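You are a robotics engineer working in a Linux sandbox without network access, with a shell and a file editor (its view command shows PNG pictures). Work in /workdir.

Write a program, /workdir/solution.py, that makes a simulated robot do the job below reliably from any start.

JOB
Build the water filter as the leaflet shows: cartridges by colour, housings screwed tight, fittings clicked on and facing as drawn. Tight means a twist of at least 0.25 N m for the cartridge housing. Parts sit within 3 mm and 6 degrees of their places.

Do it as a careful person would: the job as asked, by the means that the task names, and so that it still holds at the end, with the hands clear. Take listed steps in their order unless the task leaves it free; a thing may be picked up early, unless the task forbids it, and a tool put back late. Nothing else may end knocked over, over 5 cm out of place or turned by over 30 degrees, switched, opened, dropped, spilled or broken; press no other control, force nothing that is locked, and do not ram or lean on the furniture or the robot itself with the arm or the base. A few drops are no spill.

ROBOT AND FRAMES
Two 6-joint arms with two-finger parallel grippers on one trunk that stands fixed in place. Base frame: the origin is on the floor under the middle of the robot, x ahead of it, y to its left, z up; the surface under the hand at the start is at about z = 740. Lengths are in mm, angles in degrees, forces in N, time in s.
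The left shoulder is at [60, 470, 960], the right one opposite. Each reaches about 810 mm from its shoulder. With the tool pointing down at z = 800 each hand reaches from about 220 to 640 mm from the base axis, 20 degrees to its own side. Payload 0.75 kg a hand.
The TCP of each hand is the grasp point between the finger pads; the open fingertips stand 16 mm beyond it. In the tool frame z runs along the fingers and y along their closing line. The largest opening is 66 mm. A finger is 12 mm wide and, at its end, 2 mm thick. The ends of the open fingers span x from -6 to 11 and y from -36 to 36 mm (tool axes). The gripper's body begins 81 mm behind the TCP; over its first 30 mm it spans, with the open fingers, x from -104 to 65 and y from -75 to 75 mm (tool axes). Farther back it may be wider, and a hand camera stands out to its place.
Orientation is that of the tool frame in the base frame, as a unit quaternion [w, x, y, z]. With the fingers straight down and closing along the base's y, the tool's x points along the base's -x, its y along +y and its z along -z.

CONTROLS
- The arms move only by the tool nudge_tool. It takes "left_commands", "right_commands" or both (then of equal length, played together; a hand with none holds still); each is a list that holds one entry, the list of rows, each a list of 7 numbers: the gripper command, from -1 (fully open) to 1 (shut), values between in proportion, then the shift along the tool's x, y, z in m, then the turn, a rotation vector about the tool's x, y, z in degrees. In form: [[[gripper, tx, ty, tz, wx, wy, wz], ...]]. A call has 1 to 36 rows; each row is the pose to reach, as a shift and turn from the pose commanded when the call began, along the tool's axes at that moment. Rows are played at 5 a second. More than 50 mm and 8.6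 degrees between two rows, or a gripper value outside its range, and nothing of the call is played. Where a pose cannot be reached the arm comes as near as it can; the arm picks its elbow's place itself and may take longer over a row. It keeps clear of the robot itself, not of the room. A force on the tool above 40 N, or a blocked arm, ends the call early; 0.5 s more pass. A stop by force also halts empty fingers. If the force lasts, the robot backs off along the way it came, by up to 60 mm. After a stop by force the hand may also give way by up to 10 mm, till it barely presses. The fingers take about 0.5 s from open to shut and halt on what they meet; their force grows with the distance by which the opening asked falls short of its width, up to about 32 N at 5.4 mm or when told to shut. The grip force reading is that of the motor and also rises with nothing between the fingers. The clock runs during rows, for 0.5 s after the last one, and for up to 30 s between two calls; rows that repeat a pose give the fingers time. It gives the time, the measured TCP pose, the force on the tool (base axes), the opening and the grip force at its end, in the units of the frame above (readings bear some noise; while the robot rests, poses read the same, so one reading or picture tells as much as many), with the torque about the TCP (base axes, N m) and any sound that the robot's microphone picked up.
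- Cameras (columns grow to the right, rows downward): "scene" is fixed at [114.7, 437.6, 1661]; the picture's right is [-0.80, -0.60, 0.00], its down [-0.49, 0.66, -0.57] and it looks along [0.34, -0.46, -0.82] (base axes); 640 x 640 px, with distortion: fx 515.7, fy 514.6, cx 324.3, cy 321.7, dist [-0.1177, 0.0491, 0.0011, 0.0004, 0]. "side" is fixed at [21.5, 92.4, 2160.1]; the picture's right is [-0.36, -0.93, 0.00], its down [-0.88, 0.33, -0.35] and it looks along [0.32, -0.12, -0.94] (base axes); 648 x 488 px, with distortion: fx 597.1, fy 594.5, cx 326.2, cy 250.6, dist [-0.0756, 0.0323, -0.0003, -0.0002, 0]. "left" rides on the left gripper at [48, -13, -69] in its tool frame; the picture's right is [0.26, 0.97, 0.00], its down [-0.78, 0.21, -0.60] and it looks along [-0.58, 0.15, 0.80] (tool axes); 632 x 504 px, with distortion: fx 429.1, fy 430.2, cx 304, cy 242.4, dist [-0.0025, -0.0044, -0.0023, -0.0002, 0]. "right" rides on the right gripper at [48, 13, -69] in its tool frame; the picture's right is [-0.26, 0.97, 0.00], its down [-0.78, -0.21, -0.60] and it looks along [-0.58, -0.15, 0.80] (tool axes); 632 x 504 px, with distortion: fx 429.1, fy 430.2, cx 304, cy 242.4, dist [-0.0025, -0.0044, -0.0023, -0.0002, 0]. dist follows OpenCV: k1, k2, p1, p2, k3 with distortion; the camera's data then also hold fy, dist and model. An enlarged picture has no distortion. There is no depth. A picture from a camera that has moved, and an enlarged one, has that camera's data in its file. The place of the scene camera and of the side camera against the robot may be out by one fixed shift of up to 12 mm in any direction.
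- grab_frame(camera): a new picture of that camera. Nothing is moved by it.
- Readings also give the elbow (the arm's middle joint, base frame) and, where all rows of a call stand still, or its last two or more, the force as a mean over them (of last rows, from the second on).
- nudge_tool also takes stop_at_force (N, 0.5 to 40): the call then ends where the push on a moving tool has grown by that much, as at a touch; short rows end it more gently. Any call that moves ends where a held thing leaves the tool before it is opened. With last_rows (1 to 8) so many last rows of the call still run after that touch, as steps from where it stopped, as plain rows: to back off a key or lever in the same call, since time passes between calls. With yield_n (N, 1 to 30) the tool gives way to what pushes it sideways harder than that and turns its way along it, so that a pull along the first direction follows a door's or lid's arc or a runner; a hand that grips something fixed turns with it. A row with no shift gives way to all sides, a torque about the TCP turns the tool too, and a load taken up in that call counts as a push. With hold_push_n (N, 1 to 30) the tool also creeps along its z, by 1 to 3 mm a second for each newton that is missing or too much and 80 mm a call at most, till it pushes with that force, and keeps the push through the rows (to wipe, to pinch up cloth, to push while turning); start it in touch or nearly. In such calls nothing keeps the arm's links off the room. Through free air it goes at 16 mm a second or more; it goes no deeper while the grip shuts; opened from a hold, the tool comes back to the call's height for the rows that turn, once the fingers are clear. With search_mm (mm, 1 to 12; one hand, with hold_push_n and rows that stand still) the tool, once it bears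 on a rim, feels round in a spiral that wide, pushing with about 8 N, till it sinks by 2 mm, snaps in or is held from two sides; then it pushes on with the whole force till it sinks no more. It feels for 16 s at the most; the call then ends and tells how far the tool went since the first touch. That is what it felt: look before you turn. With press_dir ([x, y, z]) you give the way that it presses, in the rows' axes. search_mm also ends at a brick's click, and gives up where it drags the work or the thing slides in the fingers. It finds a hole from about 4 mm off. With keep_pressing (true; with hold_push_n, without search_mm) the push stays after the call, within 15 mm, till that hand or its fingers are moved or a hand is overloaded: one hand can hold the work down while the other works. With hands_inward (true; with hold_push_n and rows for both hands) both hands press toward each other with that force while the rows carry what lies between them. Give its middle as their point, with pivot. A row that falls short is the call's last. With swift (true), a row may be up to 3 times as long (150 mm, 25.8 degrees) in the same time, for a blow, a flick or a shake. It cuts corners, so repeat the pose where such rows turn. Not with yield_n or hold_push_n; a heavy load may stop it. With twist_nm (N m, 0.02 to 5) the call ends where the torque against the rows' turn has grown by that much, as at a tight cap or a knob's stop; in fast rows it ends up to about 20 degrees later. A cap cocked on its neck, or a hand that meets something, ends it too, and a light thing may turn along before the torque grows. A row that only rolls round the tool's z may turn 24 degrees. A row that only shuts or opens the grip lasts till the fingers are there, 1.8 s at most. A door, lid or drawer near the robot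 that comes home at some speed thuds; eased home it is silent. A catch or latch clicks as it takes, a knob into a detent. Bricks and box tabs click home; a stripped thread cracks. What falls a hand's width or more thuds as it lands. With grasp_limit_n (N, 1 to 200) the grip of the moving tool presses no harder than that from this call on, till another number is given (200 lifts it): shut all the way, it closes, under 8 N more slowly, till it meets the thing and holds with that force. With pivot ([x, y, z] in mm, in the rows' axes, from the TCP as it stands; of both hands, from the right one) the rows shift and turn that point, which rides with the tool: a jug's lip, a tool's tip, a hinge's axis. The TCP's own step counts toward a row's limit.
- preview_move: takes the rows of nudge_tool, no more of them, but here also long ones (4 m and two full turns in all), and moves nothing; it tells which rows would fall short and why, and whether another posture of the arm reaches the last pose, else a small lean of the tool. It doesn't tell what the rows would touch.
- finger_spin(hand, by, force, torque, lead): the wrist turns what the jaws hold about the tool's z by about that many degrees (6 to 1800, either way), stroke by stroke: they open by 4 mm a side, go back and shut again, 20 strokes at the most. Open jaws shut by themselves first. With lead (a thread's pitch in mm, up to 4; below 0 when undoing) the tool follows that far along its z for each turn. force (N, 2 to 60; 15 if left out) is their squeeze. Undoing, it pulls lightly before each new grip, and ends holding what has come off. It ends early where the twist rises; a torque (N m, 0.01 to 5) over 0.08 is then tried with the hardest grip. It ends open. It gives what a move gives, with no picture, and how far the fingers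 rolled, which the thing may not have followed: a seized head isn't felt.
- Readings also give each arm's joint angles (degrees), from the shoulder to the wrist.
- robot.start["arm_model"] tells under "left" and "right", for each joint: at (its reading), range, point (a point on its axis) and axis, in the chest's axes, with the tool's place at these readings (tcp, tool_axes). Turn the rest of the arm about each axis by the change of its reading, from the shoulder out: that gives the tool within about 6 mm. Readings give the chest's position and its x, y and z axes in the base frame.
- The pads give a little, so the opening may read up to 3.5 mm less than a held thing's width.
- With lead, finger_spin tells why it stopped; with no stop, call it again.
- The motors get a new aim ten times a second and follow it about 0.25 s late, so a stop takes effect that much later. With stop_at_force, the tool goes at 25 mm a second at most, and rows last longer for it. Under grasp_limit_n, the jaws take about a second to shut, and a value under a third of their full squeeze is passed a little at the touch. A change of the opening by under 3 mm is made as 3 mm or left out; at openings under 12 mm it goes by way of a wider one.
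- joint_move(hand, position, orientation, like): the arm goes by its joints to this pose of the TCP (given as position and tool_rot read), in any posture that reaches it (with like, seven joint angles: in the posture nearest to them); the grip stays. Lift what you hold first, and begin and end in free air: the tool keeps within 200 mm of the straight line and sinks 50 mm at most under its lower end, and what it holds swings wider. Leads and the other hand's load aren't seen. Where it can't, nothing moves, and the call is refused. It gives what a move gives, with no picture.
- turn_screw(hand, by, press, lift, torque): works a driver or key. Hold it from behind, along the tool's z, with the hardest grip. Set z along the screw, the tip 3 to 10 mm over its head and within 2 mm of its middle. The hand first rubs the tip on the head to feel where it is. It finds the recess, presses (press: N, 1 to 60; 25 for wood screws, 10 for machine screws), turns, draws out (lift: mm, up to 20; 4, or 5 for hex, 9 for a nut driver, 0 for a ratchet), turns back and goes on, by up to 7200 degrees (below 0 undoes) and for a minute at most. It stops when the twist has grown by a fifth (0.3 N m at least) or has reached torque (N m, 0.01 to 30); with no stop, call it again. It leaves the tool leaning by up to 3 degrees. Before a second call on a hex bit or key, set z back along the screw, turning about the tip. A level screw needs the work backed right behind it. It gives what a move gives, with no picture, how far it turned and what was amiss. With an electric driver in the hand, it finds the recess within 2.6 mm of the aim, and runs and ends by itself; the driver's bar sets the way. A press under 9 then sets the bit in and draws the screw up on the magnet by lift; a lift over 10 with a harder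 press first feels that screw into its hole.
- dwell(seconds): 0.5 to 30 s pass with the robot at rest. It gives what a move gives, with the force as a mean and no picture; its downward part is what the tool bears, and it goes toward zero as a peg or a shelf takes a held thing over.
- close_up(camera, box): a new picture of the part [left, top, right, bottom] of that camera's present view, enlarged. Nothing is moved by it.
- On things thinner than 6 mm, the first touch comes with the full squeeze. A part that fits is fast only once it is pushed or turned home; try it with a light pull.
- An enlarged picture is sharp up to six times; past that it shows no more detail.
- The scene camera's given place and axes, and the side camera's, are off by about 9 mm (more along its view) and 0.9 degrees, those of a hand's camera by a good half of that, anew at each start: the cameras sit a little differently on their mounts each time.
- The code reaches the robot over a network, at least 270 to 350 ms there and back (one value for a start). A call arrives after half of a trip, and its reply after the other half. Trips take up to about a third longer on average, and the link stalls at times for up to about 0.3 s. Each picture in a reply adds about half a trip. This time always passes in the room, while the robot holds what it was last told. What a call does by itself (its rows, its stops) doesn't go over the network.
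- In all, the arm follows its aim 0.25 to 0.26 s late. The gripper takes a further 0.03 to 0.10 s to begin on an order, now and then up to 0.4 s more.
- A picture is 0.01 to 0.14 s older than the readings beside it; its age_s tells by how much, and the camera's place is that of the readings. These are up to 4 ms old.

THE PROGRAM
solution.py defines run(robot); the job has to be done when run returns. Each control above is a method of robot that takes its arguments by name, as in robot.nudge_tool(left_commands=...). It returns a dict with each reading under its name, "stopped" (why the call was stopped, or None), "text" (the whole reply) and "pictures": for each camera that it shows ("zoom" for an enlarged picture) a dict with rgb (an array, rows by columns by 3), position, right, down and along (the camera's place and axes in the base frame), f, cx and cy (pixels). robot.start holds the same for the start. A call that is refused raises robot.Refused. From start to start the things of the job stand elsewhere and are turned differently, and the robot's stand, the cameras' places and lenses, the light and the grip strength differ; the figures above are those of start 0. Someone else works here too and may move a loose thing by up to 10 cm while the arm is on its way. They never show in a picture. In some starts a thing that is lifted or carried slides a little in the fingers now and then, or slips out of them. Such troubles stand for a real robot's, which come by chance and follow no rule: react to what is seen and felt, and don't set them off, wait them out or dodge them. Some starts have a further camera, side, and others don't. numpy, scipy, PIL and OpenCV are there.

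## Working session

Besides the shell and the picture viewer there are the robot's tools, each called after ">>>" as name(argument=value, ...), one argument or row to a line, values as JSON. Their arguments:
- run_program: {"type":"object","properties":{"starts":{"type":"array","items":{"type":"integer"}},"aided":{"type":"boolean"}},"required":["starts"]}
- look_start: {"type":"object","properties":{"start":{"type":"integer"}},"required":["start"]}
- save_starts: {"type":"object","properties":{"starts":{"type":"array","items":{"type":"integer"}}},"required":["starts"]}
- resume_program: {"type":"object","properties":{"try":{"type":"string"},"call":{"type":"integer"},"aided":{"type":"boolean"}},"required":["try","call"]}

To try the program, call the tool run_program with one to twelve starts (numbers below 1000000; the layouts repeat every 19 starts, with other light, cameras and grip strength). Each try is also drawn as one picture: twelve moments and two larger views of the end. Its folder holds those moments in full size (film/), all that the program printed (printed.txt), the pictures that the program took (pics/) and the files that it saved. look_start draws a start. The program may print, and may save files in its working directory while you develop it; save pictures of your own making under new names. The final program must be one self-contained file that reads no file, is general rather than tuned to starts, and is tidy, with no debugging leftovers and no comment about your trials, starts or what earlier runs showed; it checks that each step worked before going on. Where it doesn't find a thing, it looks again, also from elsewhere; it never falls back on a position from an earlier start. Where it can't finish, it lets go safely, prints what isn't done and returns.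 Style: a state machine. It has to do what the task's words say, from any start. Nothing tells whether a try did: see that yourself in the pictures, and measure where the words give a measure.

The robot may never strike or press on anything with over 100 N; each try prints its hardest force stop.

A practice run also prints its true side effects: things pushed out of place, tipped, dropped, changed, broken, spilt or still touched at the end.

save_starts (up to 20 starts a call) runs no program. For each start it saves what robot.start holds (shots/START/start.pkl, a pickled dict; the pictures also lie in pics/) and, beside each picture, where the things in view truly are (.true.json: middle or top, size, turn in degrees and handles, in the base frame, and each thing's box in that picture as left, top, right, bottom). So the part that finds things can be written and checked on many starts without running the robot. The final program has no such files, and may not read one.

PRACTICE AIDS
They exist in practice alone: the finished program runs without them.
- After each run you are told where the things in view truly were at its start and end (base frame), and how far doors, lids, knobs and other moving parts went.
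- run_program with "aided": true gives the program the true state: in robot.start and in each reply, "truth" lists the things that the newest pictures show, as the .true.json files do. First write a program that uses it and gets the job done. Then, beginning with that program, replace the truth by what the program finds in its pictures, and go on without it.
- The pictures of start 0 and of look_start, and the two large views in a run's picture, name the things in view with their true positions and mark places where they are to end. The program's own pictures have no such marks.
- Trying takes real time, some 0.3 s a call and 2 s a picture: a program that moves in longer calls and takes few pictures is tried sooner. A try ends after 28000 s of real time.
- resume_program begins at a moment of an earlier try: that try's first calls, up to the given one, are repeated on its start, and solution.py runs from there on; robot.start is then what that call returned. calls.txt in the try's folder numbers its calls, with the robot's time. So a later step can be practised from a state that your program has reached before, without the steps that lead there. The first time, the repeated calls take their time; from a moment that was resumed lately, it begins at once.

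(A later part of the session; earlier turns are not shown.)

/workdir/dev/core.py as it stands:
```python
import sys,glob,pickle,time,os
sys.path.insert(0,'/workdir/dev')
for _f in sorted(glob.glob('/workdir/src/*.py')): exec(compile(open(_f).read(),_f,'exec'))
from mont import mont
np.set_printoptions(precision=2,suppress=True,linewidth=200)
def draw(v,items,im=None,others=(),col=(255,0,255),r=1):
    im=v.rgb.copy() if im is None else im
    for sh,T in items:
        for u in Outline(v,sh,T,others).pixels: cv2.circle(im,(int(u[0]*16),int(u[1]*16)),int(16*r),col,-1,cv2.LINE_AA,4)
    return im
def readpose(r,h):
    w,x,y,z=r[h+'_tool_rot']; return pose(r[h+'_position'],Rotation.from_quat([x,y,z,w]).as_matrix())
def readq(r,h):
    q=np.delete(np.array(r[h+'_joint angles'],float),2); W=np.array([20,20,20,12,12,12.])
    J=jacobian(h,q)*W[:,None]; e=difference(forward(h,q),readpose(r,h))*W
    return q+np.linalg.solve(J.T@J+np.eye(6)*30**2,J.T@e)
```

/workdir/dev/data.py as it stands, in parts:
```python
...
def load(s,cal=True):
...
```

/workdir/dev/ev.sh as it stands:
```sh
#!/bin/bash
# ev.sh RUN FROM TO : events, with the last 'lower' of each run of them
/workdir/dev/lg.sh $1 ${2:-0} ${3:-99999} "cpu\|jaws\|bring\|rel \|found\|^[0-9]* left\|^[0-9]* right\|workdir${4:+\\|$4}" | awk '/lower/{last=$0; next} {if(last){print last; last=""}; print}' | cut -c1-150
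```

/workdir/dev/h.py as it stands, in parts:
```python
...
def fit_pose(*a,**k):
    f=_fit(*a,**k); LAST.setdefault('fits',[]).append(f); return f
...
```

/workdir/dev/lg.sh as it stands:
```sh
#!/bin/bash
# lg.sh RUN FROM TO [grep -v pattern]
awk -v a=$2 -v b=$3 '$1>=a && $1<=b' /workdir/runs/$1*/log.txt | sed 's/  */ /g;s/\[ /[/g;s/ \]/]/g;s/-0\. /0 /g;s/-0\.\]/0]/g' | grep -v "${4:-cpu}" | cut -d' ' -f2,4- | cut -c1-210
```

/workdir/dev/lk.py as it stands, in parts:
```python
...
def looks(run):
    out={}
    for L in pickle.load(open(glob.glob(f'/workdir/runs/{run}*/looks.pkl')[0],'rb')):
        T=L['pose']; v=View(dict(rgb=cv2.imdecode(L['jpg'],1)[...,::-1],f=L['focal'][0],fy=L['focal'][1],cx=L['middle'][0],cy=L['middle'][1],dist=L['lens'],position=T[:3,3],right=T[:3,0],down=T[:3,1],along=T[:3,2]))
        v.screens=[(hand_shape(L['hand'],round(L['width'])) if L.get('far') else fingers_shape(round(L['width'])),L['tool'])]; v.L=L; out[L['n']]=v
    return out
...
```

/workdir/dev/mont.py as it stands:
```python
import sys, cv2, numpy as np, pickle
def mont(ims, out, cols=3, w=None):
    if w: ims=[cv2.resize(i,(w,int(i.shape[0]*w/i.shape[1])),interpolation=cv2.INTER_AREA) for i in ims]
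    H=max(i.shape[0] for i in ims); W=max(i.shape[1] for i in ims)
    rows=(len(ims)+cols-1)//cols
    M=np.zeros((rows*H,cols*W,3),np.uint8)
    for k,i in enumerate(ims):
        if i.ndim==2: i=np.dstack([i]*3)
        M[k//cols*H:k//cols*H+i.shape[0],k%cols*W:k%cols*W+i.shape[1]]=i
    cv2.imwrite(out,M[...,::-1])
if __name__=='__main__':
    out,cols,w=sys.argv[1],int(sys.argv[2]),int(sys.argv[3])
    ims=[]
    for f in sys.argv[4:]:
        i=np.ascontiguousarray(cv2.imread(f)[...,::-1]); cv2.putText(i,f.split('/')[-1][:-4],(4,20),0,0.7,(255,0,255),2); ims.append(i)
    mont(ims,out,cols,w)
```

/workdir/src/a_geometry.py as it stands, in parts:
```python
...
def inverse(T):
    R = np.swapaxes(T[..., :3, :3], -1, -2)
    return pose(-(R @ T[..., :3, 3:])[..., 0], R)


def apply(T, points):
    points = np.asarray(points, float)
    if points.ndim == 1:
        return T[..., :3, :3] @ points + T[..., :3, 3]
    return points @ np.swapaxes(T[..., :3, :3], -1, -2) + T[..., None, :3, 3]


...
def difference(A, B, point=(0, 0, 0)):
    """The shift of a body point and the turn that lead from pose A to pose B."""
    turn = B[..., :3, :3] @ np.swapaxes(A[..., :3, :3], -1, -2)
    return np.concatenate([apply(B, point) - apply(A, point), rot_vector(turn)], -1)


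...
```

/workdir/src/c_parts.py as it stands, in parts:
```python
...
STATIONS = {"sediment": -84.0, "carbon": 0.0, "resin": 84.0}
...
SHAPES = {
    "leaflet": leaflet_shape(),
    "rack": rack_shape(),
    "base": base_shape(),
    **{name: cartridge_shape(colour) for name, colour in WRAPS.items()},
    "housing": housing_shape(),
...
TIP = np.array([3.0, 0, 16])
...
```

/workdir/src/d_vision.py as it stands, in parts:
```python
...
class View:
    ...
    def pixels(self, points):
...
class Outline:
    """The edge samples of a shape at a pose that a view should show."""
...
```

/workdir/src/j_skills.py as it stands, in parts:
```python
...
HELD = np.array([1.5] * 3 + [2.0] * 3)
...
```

```bash
cd /workdir; dev/lg.sh 043_start34 355 425 "cpu\|bring" | cut -c1-150; echo; dev/lg.sh 043_start34 800 1000 "cpu\|bring\|jaws" | cut -c1-150
```

```text
357 jaws 0 -> 55.0 [0.3 1. 0.2]
359 load housing q0.87/0.95 s1.00 [-0.1 0.8 0.2 0. 0 0] w 55.0
362 load housing q0.89/1.00 s1.00 [2.4 0.6 0. 0.4 -1.4 0.] w 55.0
362 host base q0.96 s0.08 n1 [0.5 0 0.4 0 0 0.]
362 rel [-0.6 -2. 119.6 -0.4 -0.7 0.2]
367 load housing q0.97 s1.00 [0.1 0.1 0. 0. 0 0] w 55.0
367 host base q0.95 s0.09 n1 [0.3 0 0.4 0 0. 0.1]
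367 rel [1. -1.7 109.2 0. 0. 0.]
369 load housing q1.00 s1.00 [-0.1 0 0. 0 0. 0] w 55.0
369 host base q0.97 s0.13 n1 [0.4 0.3 0.7 0.1 0. 0.1]
369 rel [0.2 0.1 11.9 -0.3 -0.1 0.2]
371 lower 2.9 F0.0 [0.5 0.1 5.9 0.1 -0.1 0.] F [-9.1 -7.7 0.5] w 55.0
372 lower -2.0 F0.0 [0.4 0.4 1.2 0. -0.2 -0.2] F [-3.7 -2.8 9.2] w 54.8
374 jaws 66.0 -> 65.8 [-0.2 0.4 0.3]
375 TIGHTEN
376 jaws 66.0 -> 65.8 [-0.4 -0.1 0.1]
378 host housing q0.74 s0.53 n4 [7.8 18.3 -0.7 -0.2 -0.1 0.]
383 jaws 0 -> 50.2 [-2.5 1.3 -2.]
383 MISHAP tighten the fingers missed the housing
383 RECOVER
385 jaws 62.2 -> 62.0 [0.3 0. -0.2]
390 locate q0.82 s0.59 [0.4 0.5 -0.4 0. -0.1 0.] 
390 TIGHTEN
391 jaws 66.0 -> 66.0 [-1.1 -0.6 -0.6]
393 host housing q0.70 s0.56 n4 [5.5 15.9 0.1 -0.1 0.7 4.]
397 jaws 0 -> 50.8 [-3. 1.4 -1.7]
397 MISHAP tighten the fingers missed the housing
397 RECOVER
399 jaws 62.8 -> 62.9 [0.4 -0.4 1.6]
404 locate q0.83 s0.68 [0.4 0.7 -0.6 0. -0.1 0.] 
404 TIGHTEN
405 jaws 66.0 -> 66.0 [-0.9 0.3 -0.4]
407 host housing q0.48 s0.55 n4 [8.2 20.6 -1.8 0.2 0.6 4.]
411 jaws 0 -> 55.0 [0.4 -0.1 -0.2]
414 turn (9, False) [8 13 13] F [-7.7 -8.5 1.5] lean 35.0 [561.9 -76.1 882.4] [-2.7 4.3 0.1]
416 jaws 66.0 -> 66.0 [-0.1 -0.1 -0.5]
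418 jaws 0 -> 55.0 [0.5 0.1 0.2]
421 turn (9, False) [8 7 17] F [-7.7 -8.5 2.4] lean 35.0 [562. -75.8 882.4] [-3. 4. 0]
423 jaws 66.0 -> 66.0 [-0.4 1.1 -0.5]

800 locate q0.87 s1.05 [0.3 0.8 0.3 0.1 -0.2 0.2] 
800 PIN elbow q0.93 s4.00 [-0.5 1.4 0.9 0.3 -0.4 -1.7]
800 TRANSFER elbow left from [591. 2. 793.] tilt 1 at 13 lean 60 w 31.0 -> SEAT [591. -7. 770.] tilt 0 lean 60 cost 7.0
803 observe elbow q0.73 s0.81 n6 [5.9 -5.4 -9.9 -109.2 -5.8 -102.7]
806 PUSH
807 load elbow q0.65/0.70 s0.87 [0 -0.1 0.7 0.3 -0.3 0.5] w 29.9
807 host base q0.63 s0.11 n1 [0 0.6 0.1 -0.1 0.1 0.]
807 rel [-0.8 1.2 1.7 0.7 -0.8 -0.5]
808 lower -3.0 F12 [0.3 -0.3 0.8 0.1 -0.4 0.2] F [-9.6 8.2 20.1] w 29.9
809 !! heard: snap
809 lower -3.0 F17 [0.2 -0.4 -0.2 -0.2 -0.5 0.2] F [-5.1 4.6 21.3] w 29.9
817 locate q0.78 s0.53 [0.7 1. 0. 0. -0.1 0.2] 
817 TRANSFER gauge right from [372. -160. 751.] tilt 96 at 44 lean 36 w 42.0 -> table [440. -652. 740.] tilt 0 lean 60 cost 8.3
822 observe gauge q0.75 s1.00 n1 [0.2 0.3 -0.2 -0.4 0.1 -0.1]
828 load gauge q0.80/0.81 s0.96 [0.5 -0.4 0.1 0.5 0.6 -0.5] w 40.7
830 load gauge q0.82/0.83 s0.95 [0 0.1 0.1 0 0.1 -0.1] w 40.7
832 lower -3.0 F0.0 [1.2 1. -0.8 0 0.2 0.2] F [-6.4 1.6 6.8] w 40.7
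836 observe gauge q0.79 s1.00 n1 [1.5 1.3 -0.5 0.1 0 -1.]
836 TRANSFER gauge right from [442. -651. 772.] tilt 0 at 44 lean 40 w 42.0 -> SEAT [531. -6. 770.] tilt 0 lean 40 cost 1.7
839 observe gauge q0.73 s1.00 n1 [-0.2 -1. -0.2 0. 0 0.1]
844 load gauge q0.82/0.82 s0.93 [0. 0.5 0.2 0.3 -0.1 -0.1] w 40.5
847 load gauge q0.84/0.84 s0.92 [-0.2 0. -0.1 0. 0.1 -0.2] w 40.5
847 host base q1.00 s0.04 n1 [-0.2 0.9 0.3 0.1 0 0.1]
847 rel [0.2 -0.7 37.4 -0.2 0. -0.2]
852 load gauge q0.82/0.82 s0.92 [0 -0.1 0 0 0. 0.] w 40.5
852 host base q1.00 s0.04 n1 [0.6 2.9 0.3 0.1 -0.1 0.3]
852 rel [-0.6 -4. 18.8 -0.3 0.2 -0.1]
854 lower 15.1 F0.0 [1.1 1.6 17.1 0.1 -0.2 0.] F [-8.3 -11.3 1.4] w 40.5
855 lower 9.6 F0.0 [1.8 1.2 14.7 0 -0.6 0.1] F [0.4 3.3 9.1] w 40.5
857 load gauge q0.82/0.82 s0.92 [-0.1 0. 0 0 0.2 0.] w 40.5
857 host base q1.00 s0.04 n1 [-0.6 -1.8 -0.2 -0.1 0. 0.]
857 rel [-1.1 -0.6 18.9 -0.5 0.6 0]
858 lower 13.4 F0.0 [1. 1. 15.4 0.1 0. 0.] F [0.6 2.3 5.2] w 40.5
859 lower 7.9 F0.0 [2.2 0.5 12.1 0.2 -0.6 0] F [2.8 1.5 2.6] w 40.5
861 load gauge q0.59/0.81 s0.92 [-2.5 -0.9 0.4 -1.1 3.1 0.2] w 40.5
861 host base q1.00 s0.04 n1 [-0.9 -1.8 -0.1 -0.1 0. 0.]
861 rel [-1.9 1.9 24.9 -0.8 3. 0.3]
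863 lower 14.4 F0.0 [0.6 0.2 15.7 0. -0.3 0.] F [0.3 2.1 4.4] w 40.5
864 lower 8.9 F0.0 [1.7 0.3 15.3 0. -0.6 0.2] F [0.1 -0.1 6.2] w 40.5
865 !! stopped in row 6 (right hand): it sank and bears again, or is held from two sides; the commanded pose is now the measured one the right tool we
865 SEEK [0.6 -0.4 -13.7]
866 lower -2.0 F0.0 [3.1 0.3 1.9 0.3 -0.6 0.1] F [-5.7 -7.5 5.5] w 40.5
878 locate q0.76 s0.47 [-0.2 -1.3 -0.4 0.1 -0.1 0.1] 
878 PIN gauge q0.84 s3.04 [-0.7 -1.8 1.6 -0.1 -0.1 -0.5]
878 TRANSFER gauge left from [530. -5. 805.] tilt 0 at 9 lean 30 w 26.0 -> SEAT [531. -3. 770.] tilt 0 lean 30 cost 1.6
882 observe gauge q0.81 s1.00 n1 [-0.3 0.1 -0.3 0. 0. 0.1]
885 PUSH
886 load gauge q0.87/0.91 s0.97 [0.3 -0.4 -0.3 0.1 0 0.1] w 24.9
886 host base q0.96 s0.07 n1 [-0.5 -2. 0.1 0 0. 0]
886 rel [-0.2 -0.1 1. 0.1 -0.1 -0.3]
887 lower -3.0 F12 [-0.3 0.2 0.7 0. 0.2 -0.3] F [7.8 -5. 13.4] w 24.9
888 lower -3.0 F17 [-1.4 2.7 -1.9 0.6 0.5 -0.2] F [14.9 -11.1 19.4] w 24.9
889 lower -3.0 F22 [-1.5 2.8 -1.9 0.6 0.5 -0.4] F [21.9 -18.6 22.4] w 24.9
890 lower -3.0 F27 [-2.2 3.2 -1.9 0.7 0.7 -0.5] F [18.4 -16.4 22.] w 24.9
901 locate q0.83 s0.61 [-0.8 -1.1 0.4 0. -0.2 0.] 
901 PIN gauge q0.81 s4.00 [-1.1 -1.2 0.5 0.4 0.1 1.7]
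901 MISHAP check the gauge has not clicked on
901 RECOVER
907 locate q0.83 s0.56 [-0.6 -1.9 0.4 -0.1 0. 0.] moved
907 TRANSFER gauge left from [530. -4. 803.] tilt 0 at 9 lean 30 w 26.0 -> SEAT [531. -5. 770.] tilt 0 lean 30 cost 1.6
910 observe gauge q0.83 s1.00 n1 [-0.1 0.1 0. 0 -0.1 0.1]
913 PUSH
914 load gauge q0.89/0.89 s0.97 [-0.2 -0.1 0.3 0.2 0.1 -0.2] w 24.9
914 host base q0.95 s0.07 n1 [-0.3 0.2 0.1 0. 0. 0]
914 rel [-0.9 0.4 0.7 0.6 0. 1.5]
915 lower 0.7 F0.0 [-0.3 -0.1 0.8 0.1 0.1 -0.1] F [-3.9 2.5 2.4] w 24.9
916 load gauge q0.88/0.91 s0.98 [0. 0. 0. 0. 0 0] w 24.9
916 host base q0.95 s0.07 n1 [-0.3 0.2 0. 0 0. -0.1]
916 rel [-0.4 0 0.9 0.1 0.1 -0.2]
917 lower -3.0 F12 [-0.4 0.5 0.3 0.1 0.4 -0.4] F [11.6 -10.6 16.2] w 24.9
918 lower -3.0 F17 [-1.3 2.1 -1.9 0.3 0.5 -0.3] F [11.8 -10.2 19.1] w 24.9
919 lower -3.0 F22 [-1.5 2.2 -1.9 0.5 0.5 -0.5] F [5.8 -5.1 16.8] w 24.9
920 !! stopped in row 4 (left hand): the force on the tool passed its limit at 40 N (the readings are from after the stop); the commanded pose is now 
920 lower -3.0 F27 [-1.4 2.7 -1.4 0.6 0.4 -0.8] F [-4.5 4. -2.] w 24.9
920 MISHAP push stopped in row 4 (left hand): the force on the tool passed its limit at 40 N (the readings are from after the stop); the commanded pos
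920 RECOVER
924 load gauge q0.81/0.91 s1.00 [-0.2 -1.7 2.4 0.1 0.3 1.3] w 24.9
926 lower -3.0 F0.0 [0.9 -2.4 1. -0.6 -0.3 0] F [-2.9 3.6 5.1] w 24.9
930 observe gauge q0.75 s0.91 n1 [1. -4. -0.1 -0.1 -0.2 0.2]
930 TRANSFER gauge left from [401. 56. 772.] tilt 0 at 9 lean 30 w 26.0 -> SEAT [531. -5. 770.] tilt 0 lean 30 cost 1.5
933 observe gauge q0.79 s1.00 n1 [0. 0.2 0. -0.1 -0.1 -0.1]
938 load gauge q0.95 s0.97 [-0.2 -0.8 0.8 0.5 0.3 0.2] w 24.9
940 load gauge q0.94 s0.97 [-0.1 0 0 -0.1 0. 0] w 24.9
940 host base q0.94 s0.06 n1 [-0.4 0.5 0.2 0. 0. 0]
940 rel [-1.7 0.2 38.3 0 0.3 -0.2]
942 load gauge q0.89/0.92 s0.95 [0.2 0.2 -0.2 0.1 -0.2 0] w 24.9
942 host base q0.94 s0.08 n1 [-0.1 0.2 0.6 0.1 0. 0]
942 rel [-0.1 1.5 19.1 0.2 -0.2 0.3]
943 lower 13.6 F0.0 [-0.6 -0.6 14.3 0. 0. -0.1] F [-8.3 8.8 1.9] w 24.9
944 lower 8.1 F0.0 [0.6 -1.6 14.1 -0.3 -0.3 0.1] F [1. -0.7 8.6] w 24.9
946 load gauge q0.94 s0.97 [-0.1 -0.1 0.3 0 0.1 0.] w 24.9
946 host base q0.95 s0.07 n1 [0. 0.6 0. 0. 0. 0]
946 rel [0.4 -1.2 24.7 0.1 0.2 -0.1]
949 lower 12.3 F0.0 [1. 0. 15.3 0. -0.1 0.1] F [-0.5 2.3 10.9] w 24.9
950 lower 6.8 F0.0 [1. -0.5 15.2 -0.1 -0.1 0] F [-3.9 5.3 9.7] w 24.9
952 load gauge q0.87/0.92 s0.95 [0.3 -0.6 0.2 0.4 0.3 0.1] w 24.9
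952 host base q0.93 s0.07 n1 [-0.9 0.5 -0.6 -0.1 0 0]
952 rel [-1.5 0 23.6 0.8 0.8 0.1]
954 lower 13.3 F0.0 [-0.9 -0.6 13.6 0.2 0.1 -0.3] F [-7.8 6.7 1.8] w 24.9
955 lower 7.8 F0.0 [-0.4 -0.2 8.3 -0.1 0 -0.2] F [0.9 -2.9 2.4] w 24.9
956 lower 2.3 F0.0 [0.3 -0.8 4. -0.2 0. 0.] F [-8.3 5.7 1.9] w 24.9
957 lower -2.0 F0.0 [0.2 -0.9 1.6 -0.3 -0.3 -0.2] F [-0.7 0.4 7.6] w 24.9
968 locate q0.84 s0.64 [-1.2 0 1.1 0 0.2 0.2] 
968 PIN gauge q0.80 s4.00 [-0.9 -0.2 1.1 -0.1 0.3 0.4]
968 TRANSFER gauge left from [530. -5. 804.] tilt 0 at 9 lean 30 w 26.0 -> SEAT [531. -5. 770.] tilt 0 lean 30 cost 1.6
971 observe gauge q0.85 s1.00 n1 [-0.1 0.4 -0.1 -0.1 -0.3 -0.2]
974 PUSH
975 load gauge q0.93 s0.91 [-0.3 0 -0.1 -0.1 0. -1.2] w 24.9
975 host base q0.95 s0.07 n1 [-0.8 0.3 0. 0 0. 0.1]
975 rel [-0.3 -0.4 0.9 -0.3 0. -1.2]
976 lower 0.9 F0.0 [-0.1 -0.7 0.8 -0.1 0 -0.1] F [-3.9 4.3 4.] w 24.9
977 load gauge q0.92 s0.90 [0. 0 0 0 0 -0.1] w 24.9
977 host base q0.95 s0.07 n1 [-0.7 0.3 0. 0 0. 0.1]
977 rel [-0.2 -0.7 0.7 -0.1 0 -0.2]
978 lower -3.0 F12 [-0.5 0.1 0.4 0.1 0.1 -0.2] F [-5.7 5.7 16.1] w 24.9
979 !! heard: snap
979 lower -3.0 F17 [-1.3 1.5 -1.6 0.2 0.5 -0.3] F [12.4 -12. 18.5] w 24.9
987 locate q0.76 s0.56 [-0.6 0.7 0.5 0.1 0 0.3] 
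987 TRANSFER collar right from [318. -356. 744.] tilt 0 at 9 lean 20 w 35.6 -> SEAT [585. -310. 770.] tilt 0 lean 20 cost 1.2
992 observe collar q0.80 s1.00 n1 [0.5 0.9 0.6 0.2 0 -0.2]
997 load collar q0.88/0.89 s0.93 [0.1 0. 0. 0. -0.2 0] w 34.8
999 load collar q0.84/0.88 s0.93 [0. -0.1 0.1 0 0 0.] w 34.8
999 host base q0.97 s0.22 n1 [-0.5 0.5 0. -0.1 0 0.2]
999 rel [-1.5 0 46.9 0 0.3 -0.1]
```

```bash
cd /workdir; dev/lg.sh 043_start24 1075 1150 "cpu\|bring" | cut -c1-170; echo; dev/lg.sh 043_start46 312 345 "cpu\|bring" | cut -c1-170; echo;  dev/ev.sh 043_start37 596 622; dev/ev.sh 043_start37 672 800 "load\|host"
```

```text
2683 collar q0.70 s1.00 n1 [0.1 0.1 0.3 0 -0.1 0.1]
2690 0 -> 33.8 [0.6 1.2 -0.1]
2692 collar q0.87/0.90 s0.89 [0.1 0. 0.8 0.1 -0.1 0.] w 33.8
2698 collar q0.95 s0.88 [-0.1 -0.1 0.6 0. -0.1 0] w 33.8
2698 base q0.87 s0.06 n1 [0.2 -0.6 0.3 0.1 0.1 -0.2]
2698 [-3. -1.2 45.6 -0.4 0.1 0.3]
2701 collar q0.83/0.85 s0.94 [0.2 0.2 -0.6 0.2 0 0.] w 33.8
2701 base q0.98 s0.06 n1 [-0.1 -0.5 0.2 0.1 0.1 -0.2]
2701 [1.8 0.5 28.7 0.3 -0.4 0.1]
2709 22.0 F0.0 [-0.5 0.4 22.8 -0.1 0 -0.2] F [-6.7 -8.7 1.5] w 33.8
2710 16.5 F0.0 [-0.1 0.3 16.3 -0.1 0. -0.1] F [-0.8 0. 2.1] w 33.8
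2712 11.0 F0.0 [0.1 0.2 11.1 -0.1 0 -0.1] F [1.9 2.1 1.9] w 33.8
2713 5.5 F0.0 [0. 0 6.1 -0.1 0. -0.1] F [-2.9 -2.1 2.4] w 33.8
2715 0.0 F0.0 [0.2 -0.2 1.3 -0.1 0 -0.2] F [-1.8 -1.9 2.9] w 33.8
2716 -2.0 F0.0 [-0.1 -0.2 -1.1 0 0. -0.3] F [-3.7 -3.5 3.7] w 33.8
2719 48 -> 47.9 [0.2 -0.1 0.1]
2722 base q0.95 s0.08 n1 [-0.3 -0.3 0.2 0.1 0.1 -0.2]
2722 collar True q0.93 s0.77 [0. -0.4 0.7 -0.1 -0.6 0]
2722 cap left from [360. 37. 752.] tilt 0 at 12 lean 45 w 29 -> SEAT [606. -17. 779.] tilt 0 lean 45 cost 4.6
2734 41 -> 40.7 [0. -0.8 -0.2]
2744 cap q0.63 s1.00 n5 [-0.5 1.1 -0.1 0. 0. 0]
2751 0 -> 28.8 [0.8 -0.5 -0.3]
2753 cap q0.83/0.95 s1.00 [0 -2.9 -0.4 -6.8 -0.3 0.] w 28.8
2753 carry the cap sits badly in the fingers
2753
2765 cap q1.00 s1.00 [0. 0. -0.2 0 0.1 0] w 28.8
2769 -3.0 F0.0 [-0.3 0.7 0.9 -0.1 -0.2 0.1] F [-2.8 -1.6 7.] w 28.8
2772 41 -> 40.7 [-0.2 0 -0.1]
2775 cap q0.70 s1.00 n5 [-0.1 -1.7 -0.1 0. 0. 0.]
2775 cap left from [416. 82. 752.] tilt 0 at 12 lean 45 w 29 -> SEAT [606. -17. 779.] tilt 0 lean 45 cost 4.6
2781 41 -> 40.7 [0.3 -2.4 3.3]
2792 cap q0.60 s1.00 n5 [-0.4 1.4 -0.1 0 0. 0.]
2799 0 -> 28.8 [1.2 -0.6 0.2]
2801 cap q0.89/1.00 s1.00 [0.5 -3.1 -0.1 -6.8 -1.4 0.] w 28.8
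2801 carry the cap sits badly in the fingers
2801
2814 cap q1.00 s1.00 [0. 0 -0.2 0. 0.1 0] w 28.8
2818 -3.0 F0.0 [1.5 0.2 0.5 -0.1 -0.5 0.1] F [-5. 7.4 8.1] w 28.8
2821 41 -> 40.7 [0.3 -0.3 0.4]
2823 cap q0.70 s1.00 n1 [1.6 0 -0.1 0. 0 0.]
2823 cap left from [418. 84. 752.] tilt 0 at 12 lean 45 w 29 -> SEAT [606. -17. 779.] tilt 0 lean 45 cost 4.6
2829 41 -> 40.7 [-0.8 0.5 0.7]
2840 cap q0.63 s1.00 n5 [0.8 0.6 -0.1 0. 0. 0.]
2847 0 -> 28.1 [-0.1 -1. -0.4]
2849 cap q0.88/0.98 s1.00 [-0.7 -1.8 -0.6 -3.1 0.9 0.] w 28.1
2849 carry the cap sits badly in the fingers
2849
2862 cap q1.00 s1.00 [0 0 -0.1 0 -0.2 0] w 28.1

312 lower 9.2 F0.0 [0.1 -1.1 10.8 -0.1 0. 0] F [0.4 -1.6 2.7] w 21.2
313 lower 3.7 F0.0 [1.1 -0.6 6.5 0. -0.3 -0.1] F [2.2 -3.2 6.6] w 21.2
314 lower -1.8 F0.0 [1.3 -1.7 2.6 -0.2 -0.7 -0.1] F [1.2 -2.7 7.7] w 21.2
315 lower -3.0 F5 [-1.2 0.3 1.9 -0.1 -0.4 0] F [-7.2 6.4 9.5] w 21.2
317 jaws 35 -> 35.3 [0 0. -0.1]
319 host base q0.93 s0.30 n1 [-0.3 0.7 -0.1 0.1 0.1 0.2]
319 check plug True q1.00 s1.00 [0.1 0.4 -0.3 -0.1 0. 0]
319 TRANSFER plug left from [732. 388. 748.] tilt 0 at 18 lean 40 w 22.8 -> SEAT [489. -87. 860.] tilt 0 lean 40 cost 2.3
320 jaws 35 -> 35.3 [0.3 -0.9 2.]
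323 observe plug q0.84 s1.00 n1 [1.8 1. 0. 0. 0 0.]
326 jaws 0 -> 21.2 [1.3 0 0.2]
328 load plug q0.73/1.00 s0.76 [2.7 -1.8 -0.3 -4.3 -7.2 0] w 21.2
328 MISHAP carry the plug sits badly in the fingers
328 RECOVER
331 load plug q1.00 s0.71 [-0.1 0 -0.1 0. 0. 0] w 21.2
333 lower -3.0 F0.0 [0.5 1.7 -1.3 0.1 0. 0.1] F [1.9 1.1 4.2] w 21.2
335 jaws 35 -> 35.3 [0.2 0.4 -0.3]
337 observe plug q0.76 s1.00 n1 [-1.4 2.8 -0.1 0 0 0.]
337 TRANSFER plug left from [674. 527. 749.] tilt 0 at 16 lean 45 w 22.8 -> SEAT [489. -87. 860.] tilt 0 lean 45 cost 2.1
338 jaws 35 -> 35.3 [-0.4 0.1 0.4]
340 observe plug q0.87 s1.00 n1 [-0.3 0.6 -0.1 0 0. 0.]
343 jaws 0 -> 21.2 [0.5 -0.2 -0.1]
345 load plug q0.76/0.95 s0.79 [3.2 -3.4 -1.1 -7.8 -7.9 0] w 21.2

607 turn (18, False) [10 8 5 10 8 5] F [0.6 -0.5 -5.5] lean 0.0 [461. 91.7 883.5] [-0.8 1.6 -1.1]
615 MISHAP tighten the hand is held up
615 RECOVER
731 lower -1.4 F0.0 [0.5 0.1 4.7 -0.6 -0.7 -0.3] F [-19.2 15.6 17.] w 17.3
733 MISHAP mount the strainer does not go on
733 RECOVER
739 lower -3.0 F0.0 [-1.7 0.3 -1.6 0 0.3 0.2] F [0.5 0.5 1.3] w 17.3
743 observe strainer q0.81 s1.00 n11 [-8.2 6.8 -2.2 8.2 0.3 15.6]
743 TRANSFER strainer left from [348. 543. 747.] tilt 71 at 20 lean 41 w 19.6 -> SEAT [478. 168. 771.] tilt 0 lean 30 cost 1.5
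746 observe strainer q0.70 s1.00 n11 [-0.3 0.1 0. 3.3 -2.8 1.]
760 lower -2.0 F0.0 [0.7 -1.8 2.7 -0.2 0.1 0.2] F [-4.8 2.9 10.7] w 17.3
764 check strainer True q0.96 s0.79 [0. -0.4 0.1 0.1 0.2 0.]
764 TRANSFER elbow left from [609. 106. 752.] tilt 89 at 22 lean 36 w 44.0 -> table [334. 544. 755.] tilt 90 lean 36 cost 12.4
767 observe elbow q0.78 s1.00 n1 [-0.9 -1.3 0.9 0.4 -1.3 0.5]
778 lower -3.0 F0.0 [1.1 0.3 -0.6 0. -0.1 0] F [1.5 -0.7 9.1] w 41.8
782 observe elbow q0.63 s1.00 n12 [0.4 0 -0.2 -0.2 0.4 -0.2]
782 TRANSFER elbow left from [356. 536. 753.] tilt 90 at 13 lean 40 w 31.0 -> table [581. 552. 740.] tilt 0 lean 50 cost 5.6
785 observe elbow q0.69 s0.69 n12 [-0.9 -1.1 -0.8 -9.3 4.1 0.8]
790 !! stopped in row 1 (left hand): the force on the tool passed its limit at 40 N (the readings are from after the stop); the commanded pose is now 
790 MISHAP pick stopped in row 1 (left hand): the force on the tool passed its limit at 40 N (the readings are from after the stop); the commanded pos
790 RECOVER
798 locate q0.82 s0.62 [0.1 -0.4 0. 0.2 0. 0.1] 
798 TRANSFER elbow left from [356. 536. 751.] tilt 94 at 13 lean 44 w 31.0 -> table [581. 552. 740.] tilt 0 lean 50 cost 5.7
```

```bash
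cd /workdir; cat dev/lk.py; ls runs/043_start34 | grep -v pkl | sed -n 1,400p | tr '\n' ' ' | cut -c1-600; ls runs/043_start34/pics | head -3; ls runs/043_start34/pics | wc -l; du -sh runs; df -h /workdir | tail -1
```

```text
from core import *
def looks(run):
    out={}
    for L in pickle.load(open(glob.glob(f'/workdir/runs/{run}*/looks.pkl')[0],'rb')):
        T=L['pose']; v=View(dict(rgb=cv2.imdecode(L['jpg'],1)[...,::-1],f=L['focal'][0],fy=L['focal'][1],cx=L['middle'][0],cy=L['middle'][1],dist=L['lens'],position=T[:3,3],right=T[:3,0],down=T[:3,1],along=T[:3,2]))
        v.screens=[(hand_shape(L['hand'],round(L['width'])) if L.get('far') else fingers_shape(round(L['width'])),L['tool'])]; v.L=L; out[L['n']]=v
    return out
def ckpt(run,n):
    d=pickle.load(open(glob.glob(f'/workdir/runs/{run}*/c{n:04d}.pkl')[0],'rb')); arms={}
    for a in d['arms']:
        arm=arms[a['hand']]=Arm.__new__(Arm); arm.__dict__=dict(a)
    W=World(); W.inland=d['inland']; seats=leaflet(d['base0'])
    for t,(P,tr,k) in zip(W.things,d['things']):
        t.pose,t.travel=P,tr
        if k is not None: t.seat=min((s for s in seats if s.kind==k[0]),key=lambda s:norm(s.local[:3,3]-k[1][:3,3])); t.seat.thing=t
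    return arms,W,seats
def touching(run,c,n):
    arms,W,_=ckpt(run,c)
    for h,k,t,a0,aims,q0,q,ok,F,M in pickle.load(open(glob.glob(f'/workdir/runs/{run}*/fr.pkl')[0],'rb')):
        if k==n:
            T=arms[h].tool_at(q); P=np.vstack([s.surface(4.) for s in hand_shape(h,60).solids]); Q=apply(T,P); print('tcp',T[:3,3],'z',T[:3,2],'x',T[:3,0])
            print('table',(Q[:,2].min()-TABLE).round(1),P[Q[:,2].argmin()])
            for th in W.known():
                d=th.shape.distance(apply(inverse(th.pose),Q))
                if d.min()<25: print(th.kind,d.min().round(1),'tool pt',P[d.argmin()].round(),'world',Q[d.argmin()].round())
            return T,W
def finds(run,n=None):
    f=sorted(glob.glob(f'/workdir/runs/{run}*/find*.pkl'))[0] if n is None else glob.glob(f'/workdir/runs/{run}*/find{n:04d}.pkl')[0]
    d=pickle.load(open(f,'rb')); views=[]
    for L in d['views']:
        T=L['pose']; v=View(dict(rgb=cv2.imdecode(L['jpg'],1)[...,::-1],f=L['focal'][0],fy=L['focal'][1],cx=L['middle'][0],cy=L['middle'][1],dist=L['lens'],position=T[:3,3],right=T[:3,0],down=T[:3,1],along=T[:3,2]))
        v.screens=[(fingers_shape(w),P) for w,P in L['screens']]; views.append(v)
    W=World(); W.inland=d['inland']
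    for t,(k,P) in zip(W.things,d['things']): t.pose=P
    return views,W,d['args']
def unpack(L):
    T=L['pose']; v=View(dict(rgb=cv2.imdecode(L['jpg'],1)[...,::-1],f=L['focal'][0],fy=L['focal'][1],cx=L['middle'][0],cy=L['middle'][1],dist=L['lens'],position=T[:3,3],right=T[:3,0],down=T[:3,1],along=T[:3,2]))
    v.screens=[(fingers_shape(w),P) for w,P in L['screens']]; return v
audit.jpg calls.txt film film.png log.txt p0072scene.jpg p0076obs_seal.jpg p0081look_seal.jpg p0083look_seal.jpg p0086look_seal.jpg p0090chk_seal.jpg p0102chk_seal.jpg p0106obs_seal.jpg p0111look_seal.jpg p0114look_seal.jpg p0120obs_seal.jpg p0124obs_seal.jpg p0132look_seal.jpg p0134look_seal.jpg p0136look_seal.jpg p0140chk_seal.jpg p0150chk_seal.jpg p0154obs_seal.jpg p0159look_seal.jpg p0161look_seal.jpg p0167obs_seal.jpg p0171obs_seal.jpg p0179look_seal.jpg p0181look_seal.jpg p0183look_seal.jpg p0188chk_seal.jpg p0198chk_seal.jpg p0201obs_sediment.jpg p0206look_sediment.jpg p0208look_sedimen
000_left.json
000_left.png
000_right.json
498
3.6G	runs
/dev/vda        252G  5.4G   76G   7% /
```

```bash
cd /workdir; cat dev/core.py; cat > dev/t15.py <<'E'
from core import *
import collections
res=collections.defaultdict(list)
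for f in sorted(glob.glob('/workdir/runs/04[23]_*/looks.pkl')):
    Ls=pickle.load(open(f,'rb'))
    for a,b,c in zip(Ls,Ls[1:],Ls[2:]):
        if not a['load'] and b['load'] and c['load']:
            h0=inverse(b['tool'])@b['load'][1]; h1=inverse(c['tool'])@c['load'][1]
            d=difference(h0,h1,apply(inverse(h0),TIP*.7))
            up=b['tool'][2,:3]  # world up in tool frame
            sl=np.degrees(np.arctan2(up[0],-up[2]))
            res[b['load'][0] if b['load'][0] not in STATIONS else 'cart'].append((round(sl),round(d[4]),round(d[0]),round(d[2]),abs(b['load'][1][2,2])>.9))
for k,v in res.items():
    print(k,' '.join(f"{s}{'' if u else 'L'}:{p}" for s,p,x,z,u in sorted(v)))
E
cd dev; python3 t15.py
```

```text
import sys,glob,pickle,time,os
sys.path.insert(0,'/workdir/dev')
for _f in sorted(glob.glob('/workdir/src/*.py')): exec(compile(open(_f).read(),_f,'exec'))
from mont import mont
np.set_printoptions(precision=2,suppress=True,linewidth=200)
def draw(v,items,im=None,others=(),col=(255,0,255),r=1):
    im=v.rgb.copy() if im is None else im
    for sh,T in items:
        for u in Outline(v,sh,T,others).pixels: cv2.circle(im,(int(u[0]*16),int(u[1]*16)),int(16*r),col,-1,cv2.LINE_AA,4)
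    return im
def readpose(r,h):
    w,x,y,z=r[h+'_tool_rot']; return pose(r[h+'_position'],Rotation.from_quat([x,y,z,w]).as_matrix())
def readq(r,h):
    q=np.delete(np.array(r[h+'_joint angles'],float),2); W=np.array([20,20,20,12,12,12.])
    J=jacobian(h,q)*W[:,None]; e=difference(forward(h,q),readpose(r,h))*W
    return q+np.linalg.solve(J.T@J+np.eye(6)*30**2,J.T@e)
seal -20:0 -15:-1 -10:0 -8:-1 -1:0 -1:0 0:0 0:0 0:0 0:0 0:0 0:0 5:0 5:0 5:0 5:0 10:0 15:0 15:0 15:0 20:0 20:0 20:0 25:0 25:0 30:0 35:0 35:0 40:0 40:2 45:0 45:0
cart -25:0 -25:0 -15:0 -15:0 0:0 5:0 5:0 10:0 15:0 20:0 20:0 20:0 25:0 30:0 30:0 30:0 30:0 40:0 45:0
plug -50:0 -45:0 -25:0 -25:0 0:0 5:0 5:0 5:0 5:0 10:-11 15:0 20:0 24:0 25:0 25:0 25:0 25:0 30:0 31:0 35:0 40:8 45:11
housing -35L:0 -32L:-2 -25L:0 -18L:2 -17L:1 -15L:0 -15L:0 -14L:0 15:0 15:0 15:0 18L:0 19:0 20:0 25:0 25:0 29:0 30:0 30:0
strainer 0:0 0:0 5:0 7L:-2 39L:0 40:0 40:0
elbow -51L:0 -50:0 -40:0 -36L:0 -29L:0 -11:0 -10:0 0:-1 0:0 0:0 39L:0 39L:0 39L:2 41L:0
gauge -46L:0 -36L:0 -36L:0 -10:0 -10:0 -10:0 -10:0 -3L:0 10:-15 10:0 30:0 30:0 30:0 31:-1 38L:0 39L:-4 39L:0 40:0 41:0
collar -45:0 -20:0 -20:0 -20:0 -15:0 -10:0 14:0 20:0 20:0 35:0 35:0 40:0
faucet -50L:2 -41L:0 -41L:2 -38L:-1 -35L:0 0:-3 0:-1 1:-1 10:0 10:0 10:0 10:0
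cap -45:0 -25:0 -24:0 -20:0 -20:0 -20:0 -20:0 40:0 45:3 45:6 45:7 45:7
```

```bash
cd /workdir/dev; cat > t16.py <<'E'
from lk import *
ims=[]
for run,ns in (('043_start24',(1107,1126)),('043_start46',(328,345))):
    L=looks(run); ks=sorted(L)
    for n in ns:
        v=L[n]; nxt=L[ks[ks.index(n)+1]]
        kind,P=v.L['load']; P1=v.L['tool']@inverse(nxt.L['tool'])@nxt.L['load'][1]
        c=v.pixels(apply(P,SHAPES[kind].centre)).astype(int); h=90
        def crop(items,col):
            im=cv2.resize(v.rgb,None,fx=3,fy=3,interpolation=cv2.INTER_CUBIC)
            for T in items:
                for u in Outline(v,SHAPES[kind],T,()).pixels: cv2.circle(im,(int((u[0]+.33)*48),int((u[1]+.33)*48)),24,col,-1,cv2.LINE_AA,4)
            return im[3*(c[1]-h):3*(c[1]+h),3*(c[0]-h):3*(c[0]+h)]
        f=fit_pose([v],SHAPES[kind],P,HELD,(),anchor=P,pivot=apply(inverse(P)@v.L['tool'],TIP/2))
        ims.append(np.vstack([crop([f.pose],(255,0,255)),crop([P1],(255,255,0))]))
cv2.imwrite('../v/a.jpg',cv2.resize(np.hstack(ims),None,fx=.7,fy=.7,interpolation=cv2.INTER_AREA)[...,::-1])
E
python3 t16.py
```

```text
(no output)
```

View /workdir/v/a.jpg

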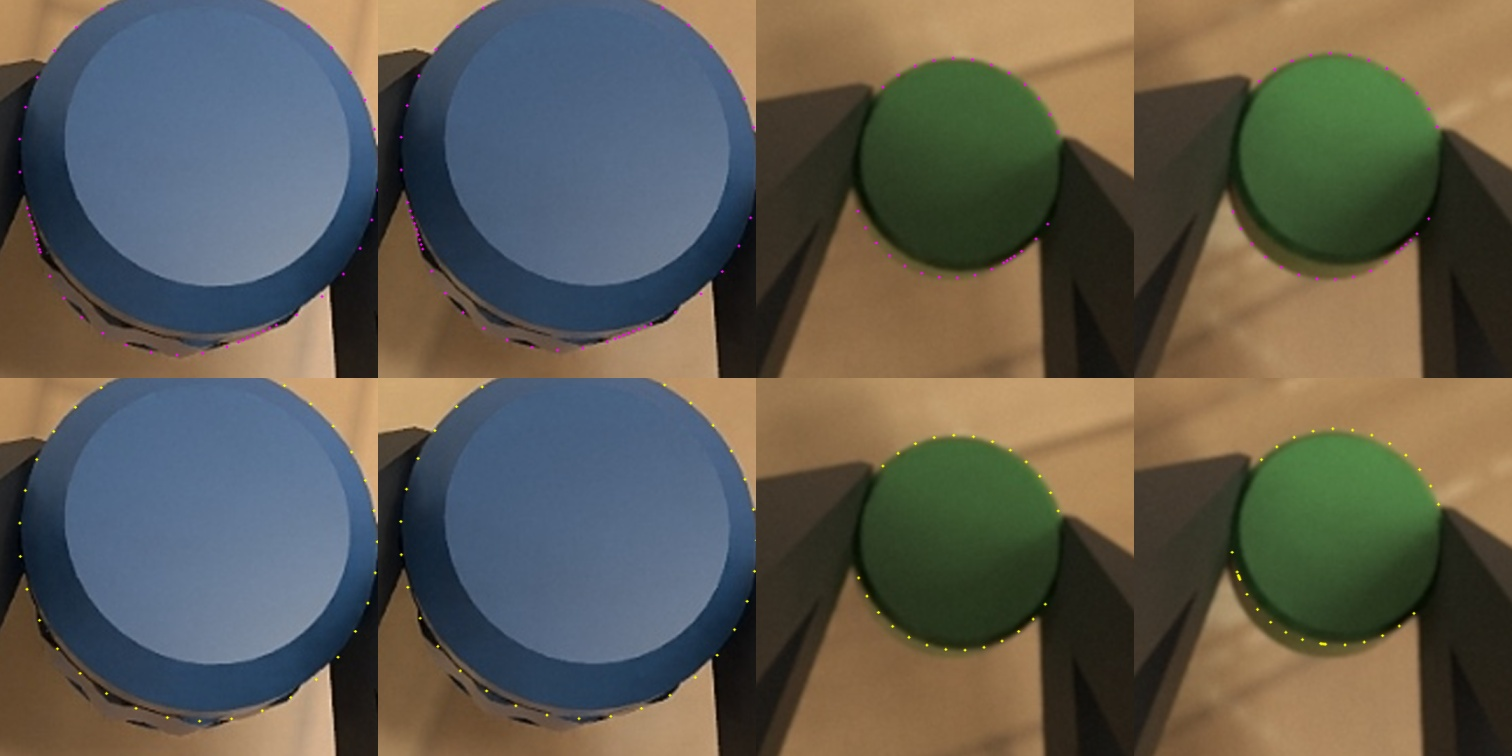

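```bash
cd /workdir; dev/lg.sh 043_start37 585 630 "cpu" | cut -c1-170; echo; dev/lg.sh 043_start37 676 735 "cpu\|jaws\|host" | cut -c1-130
```

```text
587 jaws 0 -> 54.4 [-1.9 -1.3 -1.2]
593 turn (18, False) [7 10 9 9 10 7] F [-7.5 5. -15.9] lean 0.0 [461. 91.7 883.5] [-0.8 1.5 -3.3]
595 jaws 66.0 -> 66.0 [-0.1 0. 2.4]
601 jaws 0 -> 54.4 [-0.4 0. -0.6]
607 turn (18, False) [10 8 5 10 8 5] F [0.6 -0.5 -5.5] lean 0.0 [461. 91.7 883.5] [-0.8 1.6 -1.1]
609 jaws 66.0 -> 66.0 [0.2 -0.2 1.4]
615 MISHAP tighten the hand is held up
615 RECOVER
617 jaws 66.0 -> 66.0 [0.1 -0.2 0.4]
623 locate q0.82 s0.61 [-4.6 1. -0.6 0. 0. 1.4] moved
623 TIGHTEN
624 jaws 66.0 -> 66.0 [0 -0.7 0.]
627 host housing q0.63 s0.96 n4 [-0.2 0.7 2.4 0.2 -0.1 -2.]

676 load strainer q0.74/0.75 s0.69 [0 0.1 0. -0.1 -0.1 0] w 17.7
676 rel [-0.2 1.4 20.8 0.1 0.2 0.1]
677 bring [0. 0. 16.8] miss [-0.6 -1.2 0.3 0.2 -0.1 -0.1] n 1
678 lower 11.6 F0.0 [1.3 0.1 11.4 -0.3 0 0.2] F [-4.9 1.2 2.9] w 17.7
679 lower 6.1 F0.0 [0.2 -1.6 7.2 -0.3 -0.2 -0.4] F [-4.5 1.4 3.4] w 17.3
680 lower 0.6 F0.0 [1.3 -1.5 4.3 -0.4 -0.5 -0.1] F [-7.2 5. 8.9] w 17.3
682 load strainer q0.66/0.69 s0.68 [0. 0.1 0.3 -0.1 0 0.] w 17.3
682 rel [-0.1 -0.4 22.2 -0.1 -0.1 -0.3]
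684 bring [0. 0. 16.8] miss [-1.2 -1. 0. -0.1 0 0.1] n 2
685 lower 11.3 F0.0 [0. -0.2 11.6 -0.2 0. 0.] F [-4. 1.3 4.6] w 17.3
686 lower 5.8 F0.0 [0.4 -0.7 6.9 -0.2 0.1 -0.1] F [-4.1 -0.9 3.7] w 17.3
687 lower 0.3 F0.0 [1.2 -1. 4.7 -0.5 -0.6 -0.2] F [-6.4 2.7 7.9] w 17.3
689 load strainer q0.68/0.72 s0.62 [0. 0.1 0. -0.1 -0.1 0.] w 17.3
689 rel [0.3 1.3 20.7 -0.2 -0.2 0.]
690 bring [0. 0. 16.8] miss [0.2 1.7 -1.4 0.2 -0.1 0.1] n 1
691 lower 9.9 F0.0 [0.2 -0.2 10.4 0. -0.1 0.1] F [-4.4 1. 3.8] w 17.3
692 lower 4.4 F0.0 [0.4 -0.6 4.9 0 0 0] F [-5.2 2. 4.3] w 17.3
693 lower -1.1 F0.0 [1.5 -1.2 4.5 -0.6 -0.6 -0.3] F [-14.9 10.6 13.5] w 17.3
695 load strainer q0.66/0.69 s0.62 [-0.1 0. 0. -0.1 -0.1 0] w 17.3
695 rel [0.8 -0.3 19.8 -0.3 -0.3 0.2]
697 bring [1.5 0. 16.8] miss [-0.8 -0.9 0 -0.1 0.2 0.1] n 2
698 lower 11.3 F0.0 [0.5 -0.4 12.4 -0.3 0.2 -0.1] F [-6.1 2.2 3.3] w 17.3
699 lower 5.8 F0.0 [1. -2.3 12.3 -0.7 -0.4 -0.2] F [-8.3 5.5 10.9] w 17.3
701 load strainer q0.68/0.72 s0.60 [0 0.1 0.1 0. 0 0] w 17.3
701 rel [0.9 -1.2 22.3 -0.2 0 -0.4]
702 bring [-0.7 1.3 16.8] miss [-0.7 0.7 0.4 0.2 -0.2 0] n 1
703 lower 11.7 F0.0 [0.7 -0.9 12.1 0 0. 0.] F [-4. 0.4 3.1] w 17.3
704 lower 6.2 F0.0 [1.2 -1.9 8.7 -0.6 -0.3 0.2] F [-1.7 -1.4 3.7] w 17.3
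705 lower 0.7 F0.0 [1.5 -2. 4.5 -0.3 -0.2 0] F [-6.4 1.8 7.7] w 17.3
707 load strainer q0.67/0.73 s0.62 [0 0.1 0 0. 0 0] w 17.3
707 rel [-0.1 1.7 21. 0.1 0.1 0.2]
709 bring [-0.8 -1.3 16.8] miss [-0.5 -0.1 -0.6 0.2 -0.2 0.2] n 2
710 lower 10.7 F0.0 [0.3 1.2 10.9 0.1 0 0.] F [-3.1 1.3 3.8] w 17.3
711 lower 5.2 F0.0 [0.5 0.9 5.6 0. 0.1 0.2] F [-3.6 1.8 3.7] w 17.3
712 lower -0.3 F0.0 [1.2 0.4 4.5 -0.4 -0.5 0.] F [-14.1 11.7 14.1] w 17.3
714 load strainer q0.63/0.71 s0.60 [0 0.1 0. 0 -0.1 0] w 17.3
714 rel [1.2 0.1 20.9 -0.1 -0.2 0.2]
716 bring [0.8 1.3 16.8] miss [-0.2 1.4 0 -0.1 0.3 -0.1] n 2
717 lower 11.3 F0.0 [0.1 -0.1 13.2 -0.1 -0.2 0] F [-2.3 1.4 3.] w 17.3
718 lower 5.8 F0.0 [-0.5 -1.5 8.7 -0.3 -0.3 -0.2] F [-2.8 0.1 4.2] w 17.3
719 lower 0.3 F0.0 [-0.1 -1.6 5.1 -0.6 -0.5 -0.6] F [-6.4 2.2 6.9] w 17.3
721 load strainer q0.59/0.73 s0.60 [0. 0.1 0. 0 -0.1 0.] w 17.3
721 rel [-0.3 1.2 22.3 -0.2 -0.2 -0.2]
722 bring [-1.5 0. 16.8] miss [-1.3 -0.9 -0.7 0. -0.1 -0.1] n 1
723 lower 10.6 F0.0 [0.6 -0.2 12.3 -0.2 0 0.3] F [-3.8 0.2 4.2] w 17.3
724 lower 5.1 F0.0 [1.8 -0.5 8. -0.2 -0.1 0.4] F [-2.8 0.6 3.3] w 17.3
725 lower -0.4 F0.0 [2.2 -1.1 4.9 -0.5 -0.4 0.1] F [-7.8 5.9 10.] w 17.3
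727 load strainer q0.67/0.72 s0.61 [-0.1 0.1 0. 0. 0 0] w 17.3
727 rel [1.2 1.3 20.7 0.1 0.1 0.4]
728 bring [0.8 -1.3 16.8] miss [-0.5 0.6 -1.7 0 0. 0] n 1
729 lower 9.6 F0.0 [0 0. 9. -0.1 0 -0.1] F [-7.2 5.7 3.9] w 17.3
730 lower 4.1 F0.0 [0.1 0.3 4.9 -0.1 -0.3 -0.1] F [-7.7 8.4 6.9] w 17.3
731 lower -1.4 F0.0 [0.5 0.1 4.7 -0.6 -0.7 -0.3] F [-19.2 15.6 17.] w 17.3
733 load strainer q0.64/0.73 s0.62 [2.5 -3.8 0.4 0. -0.2 0.] w 17.3
733 rel [2.4 -4.5 21.1 -0.1 -0.5 -0.4]
733 MISHAP mount the strainer does not go on
733 RECOVER
```

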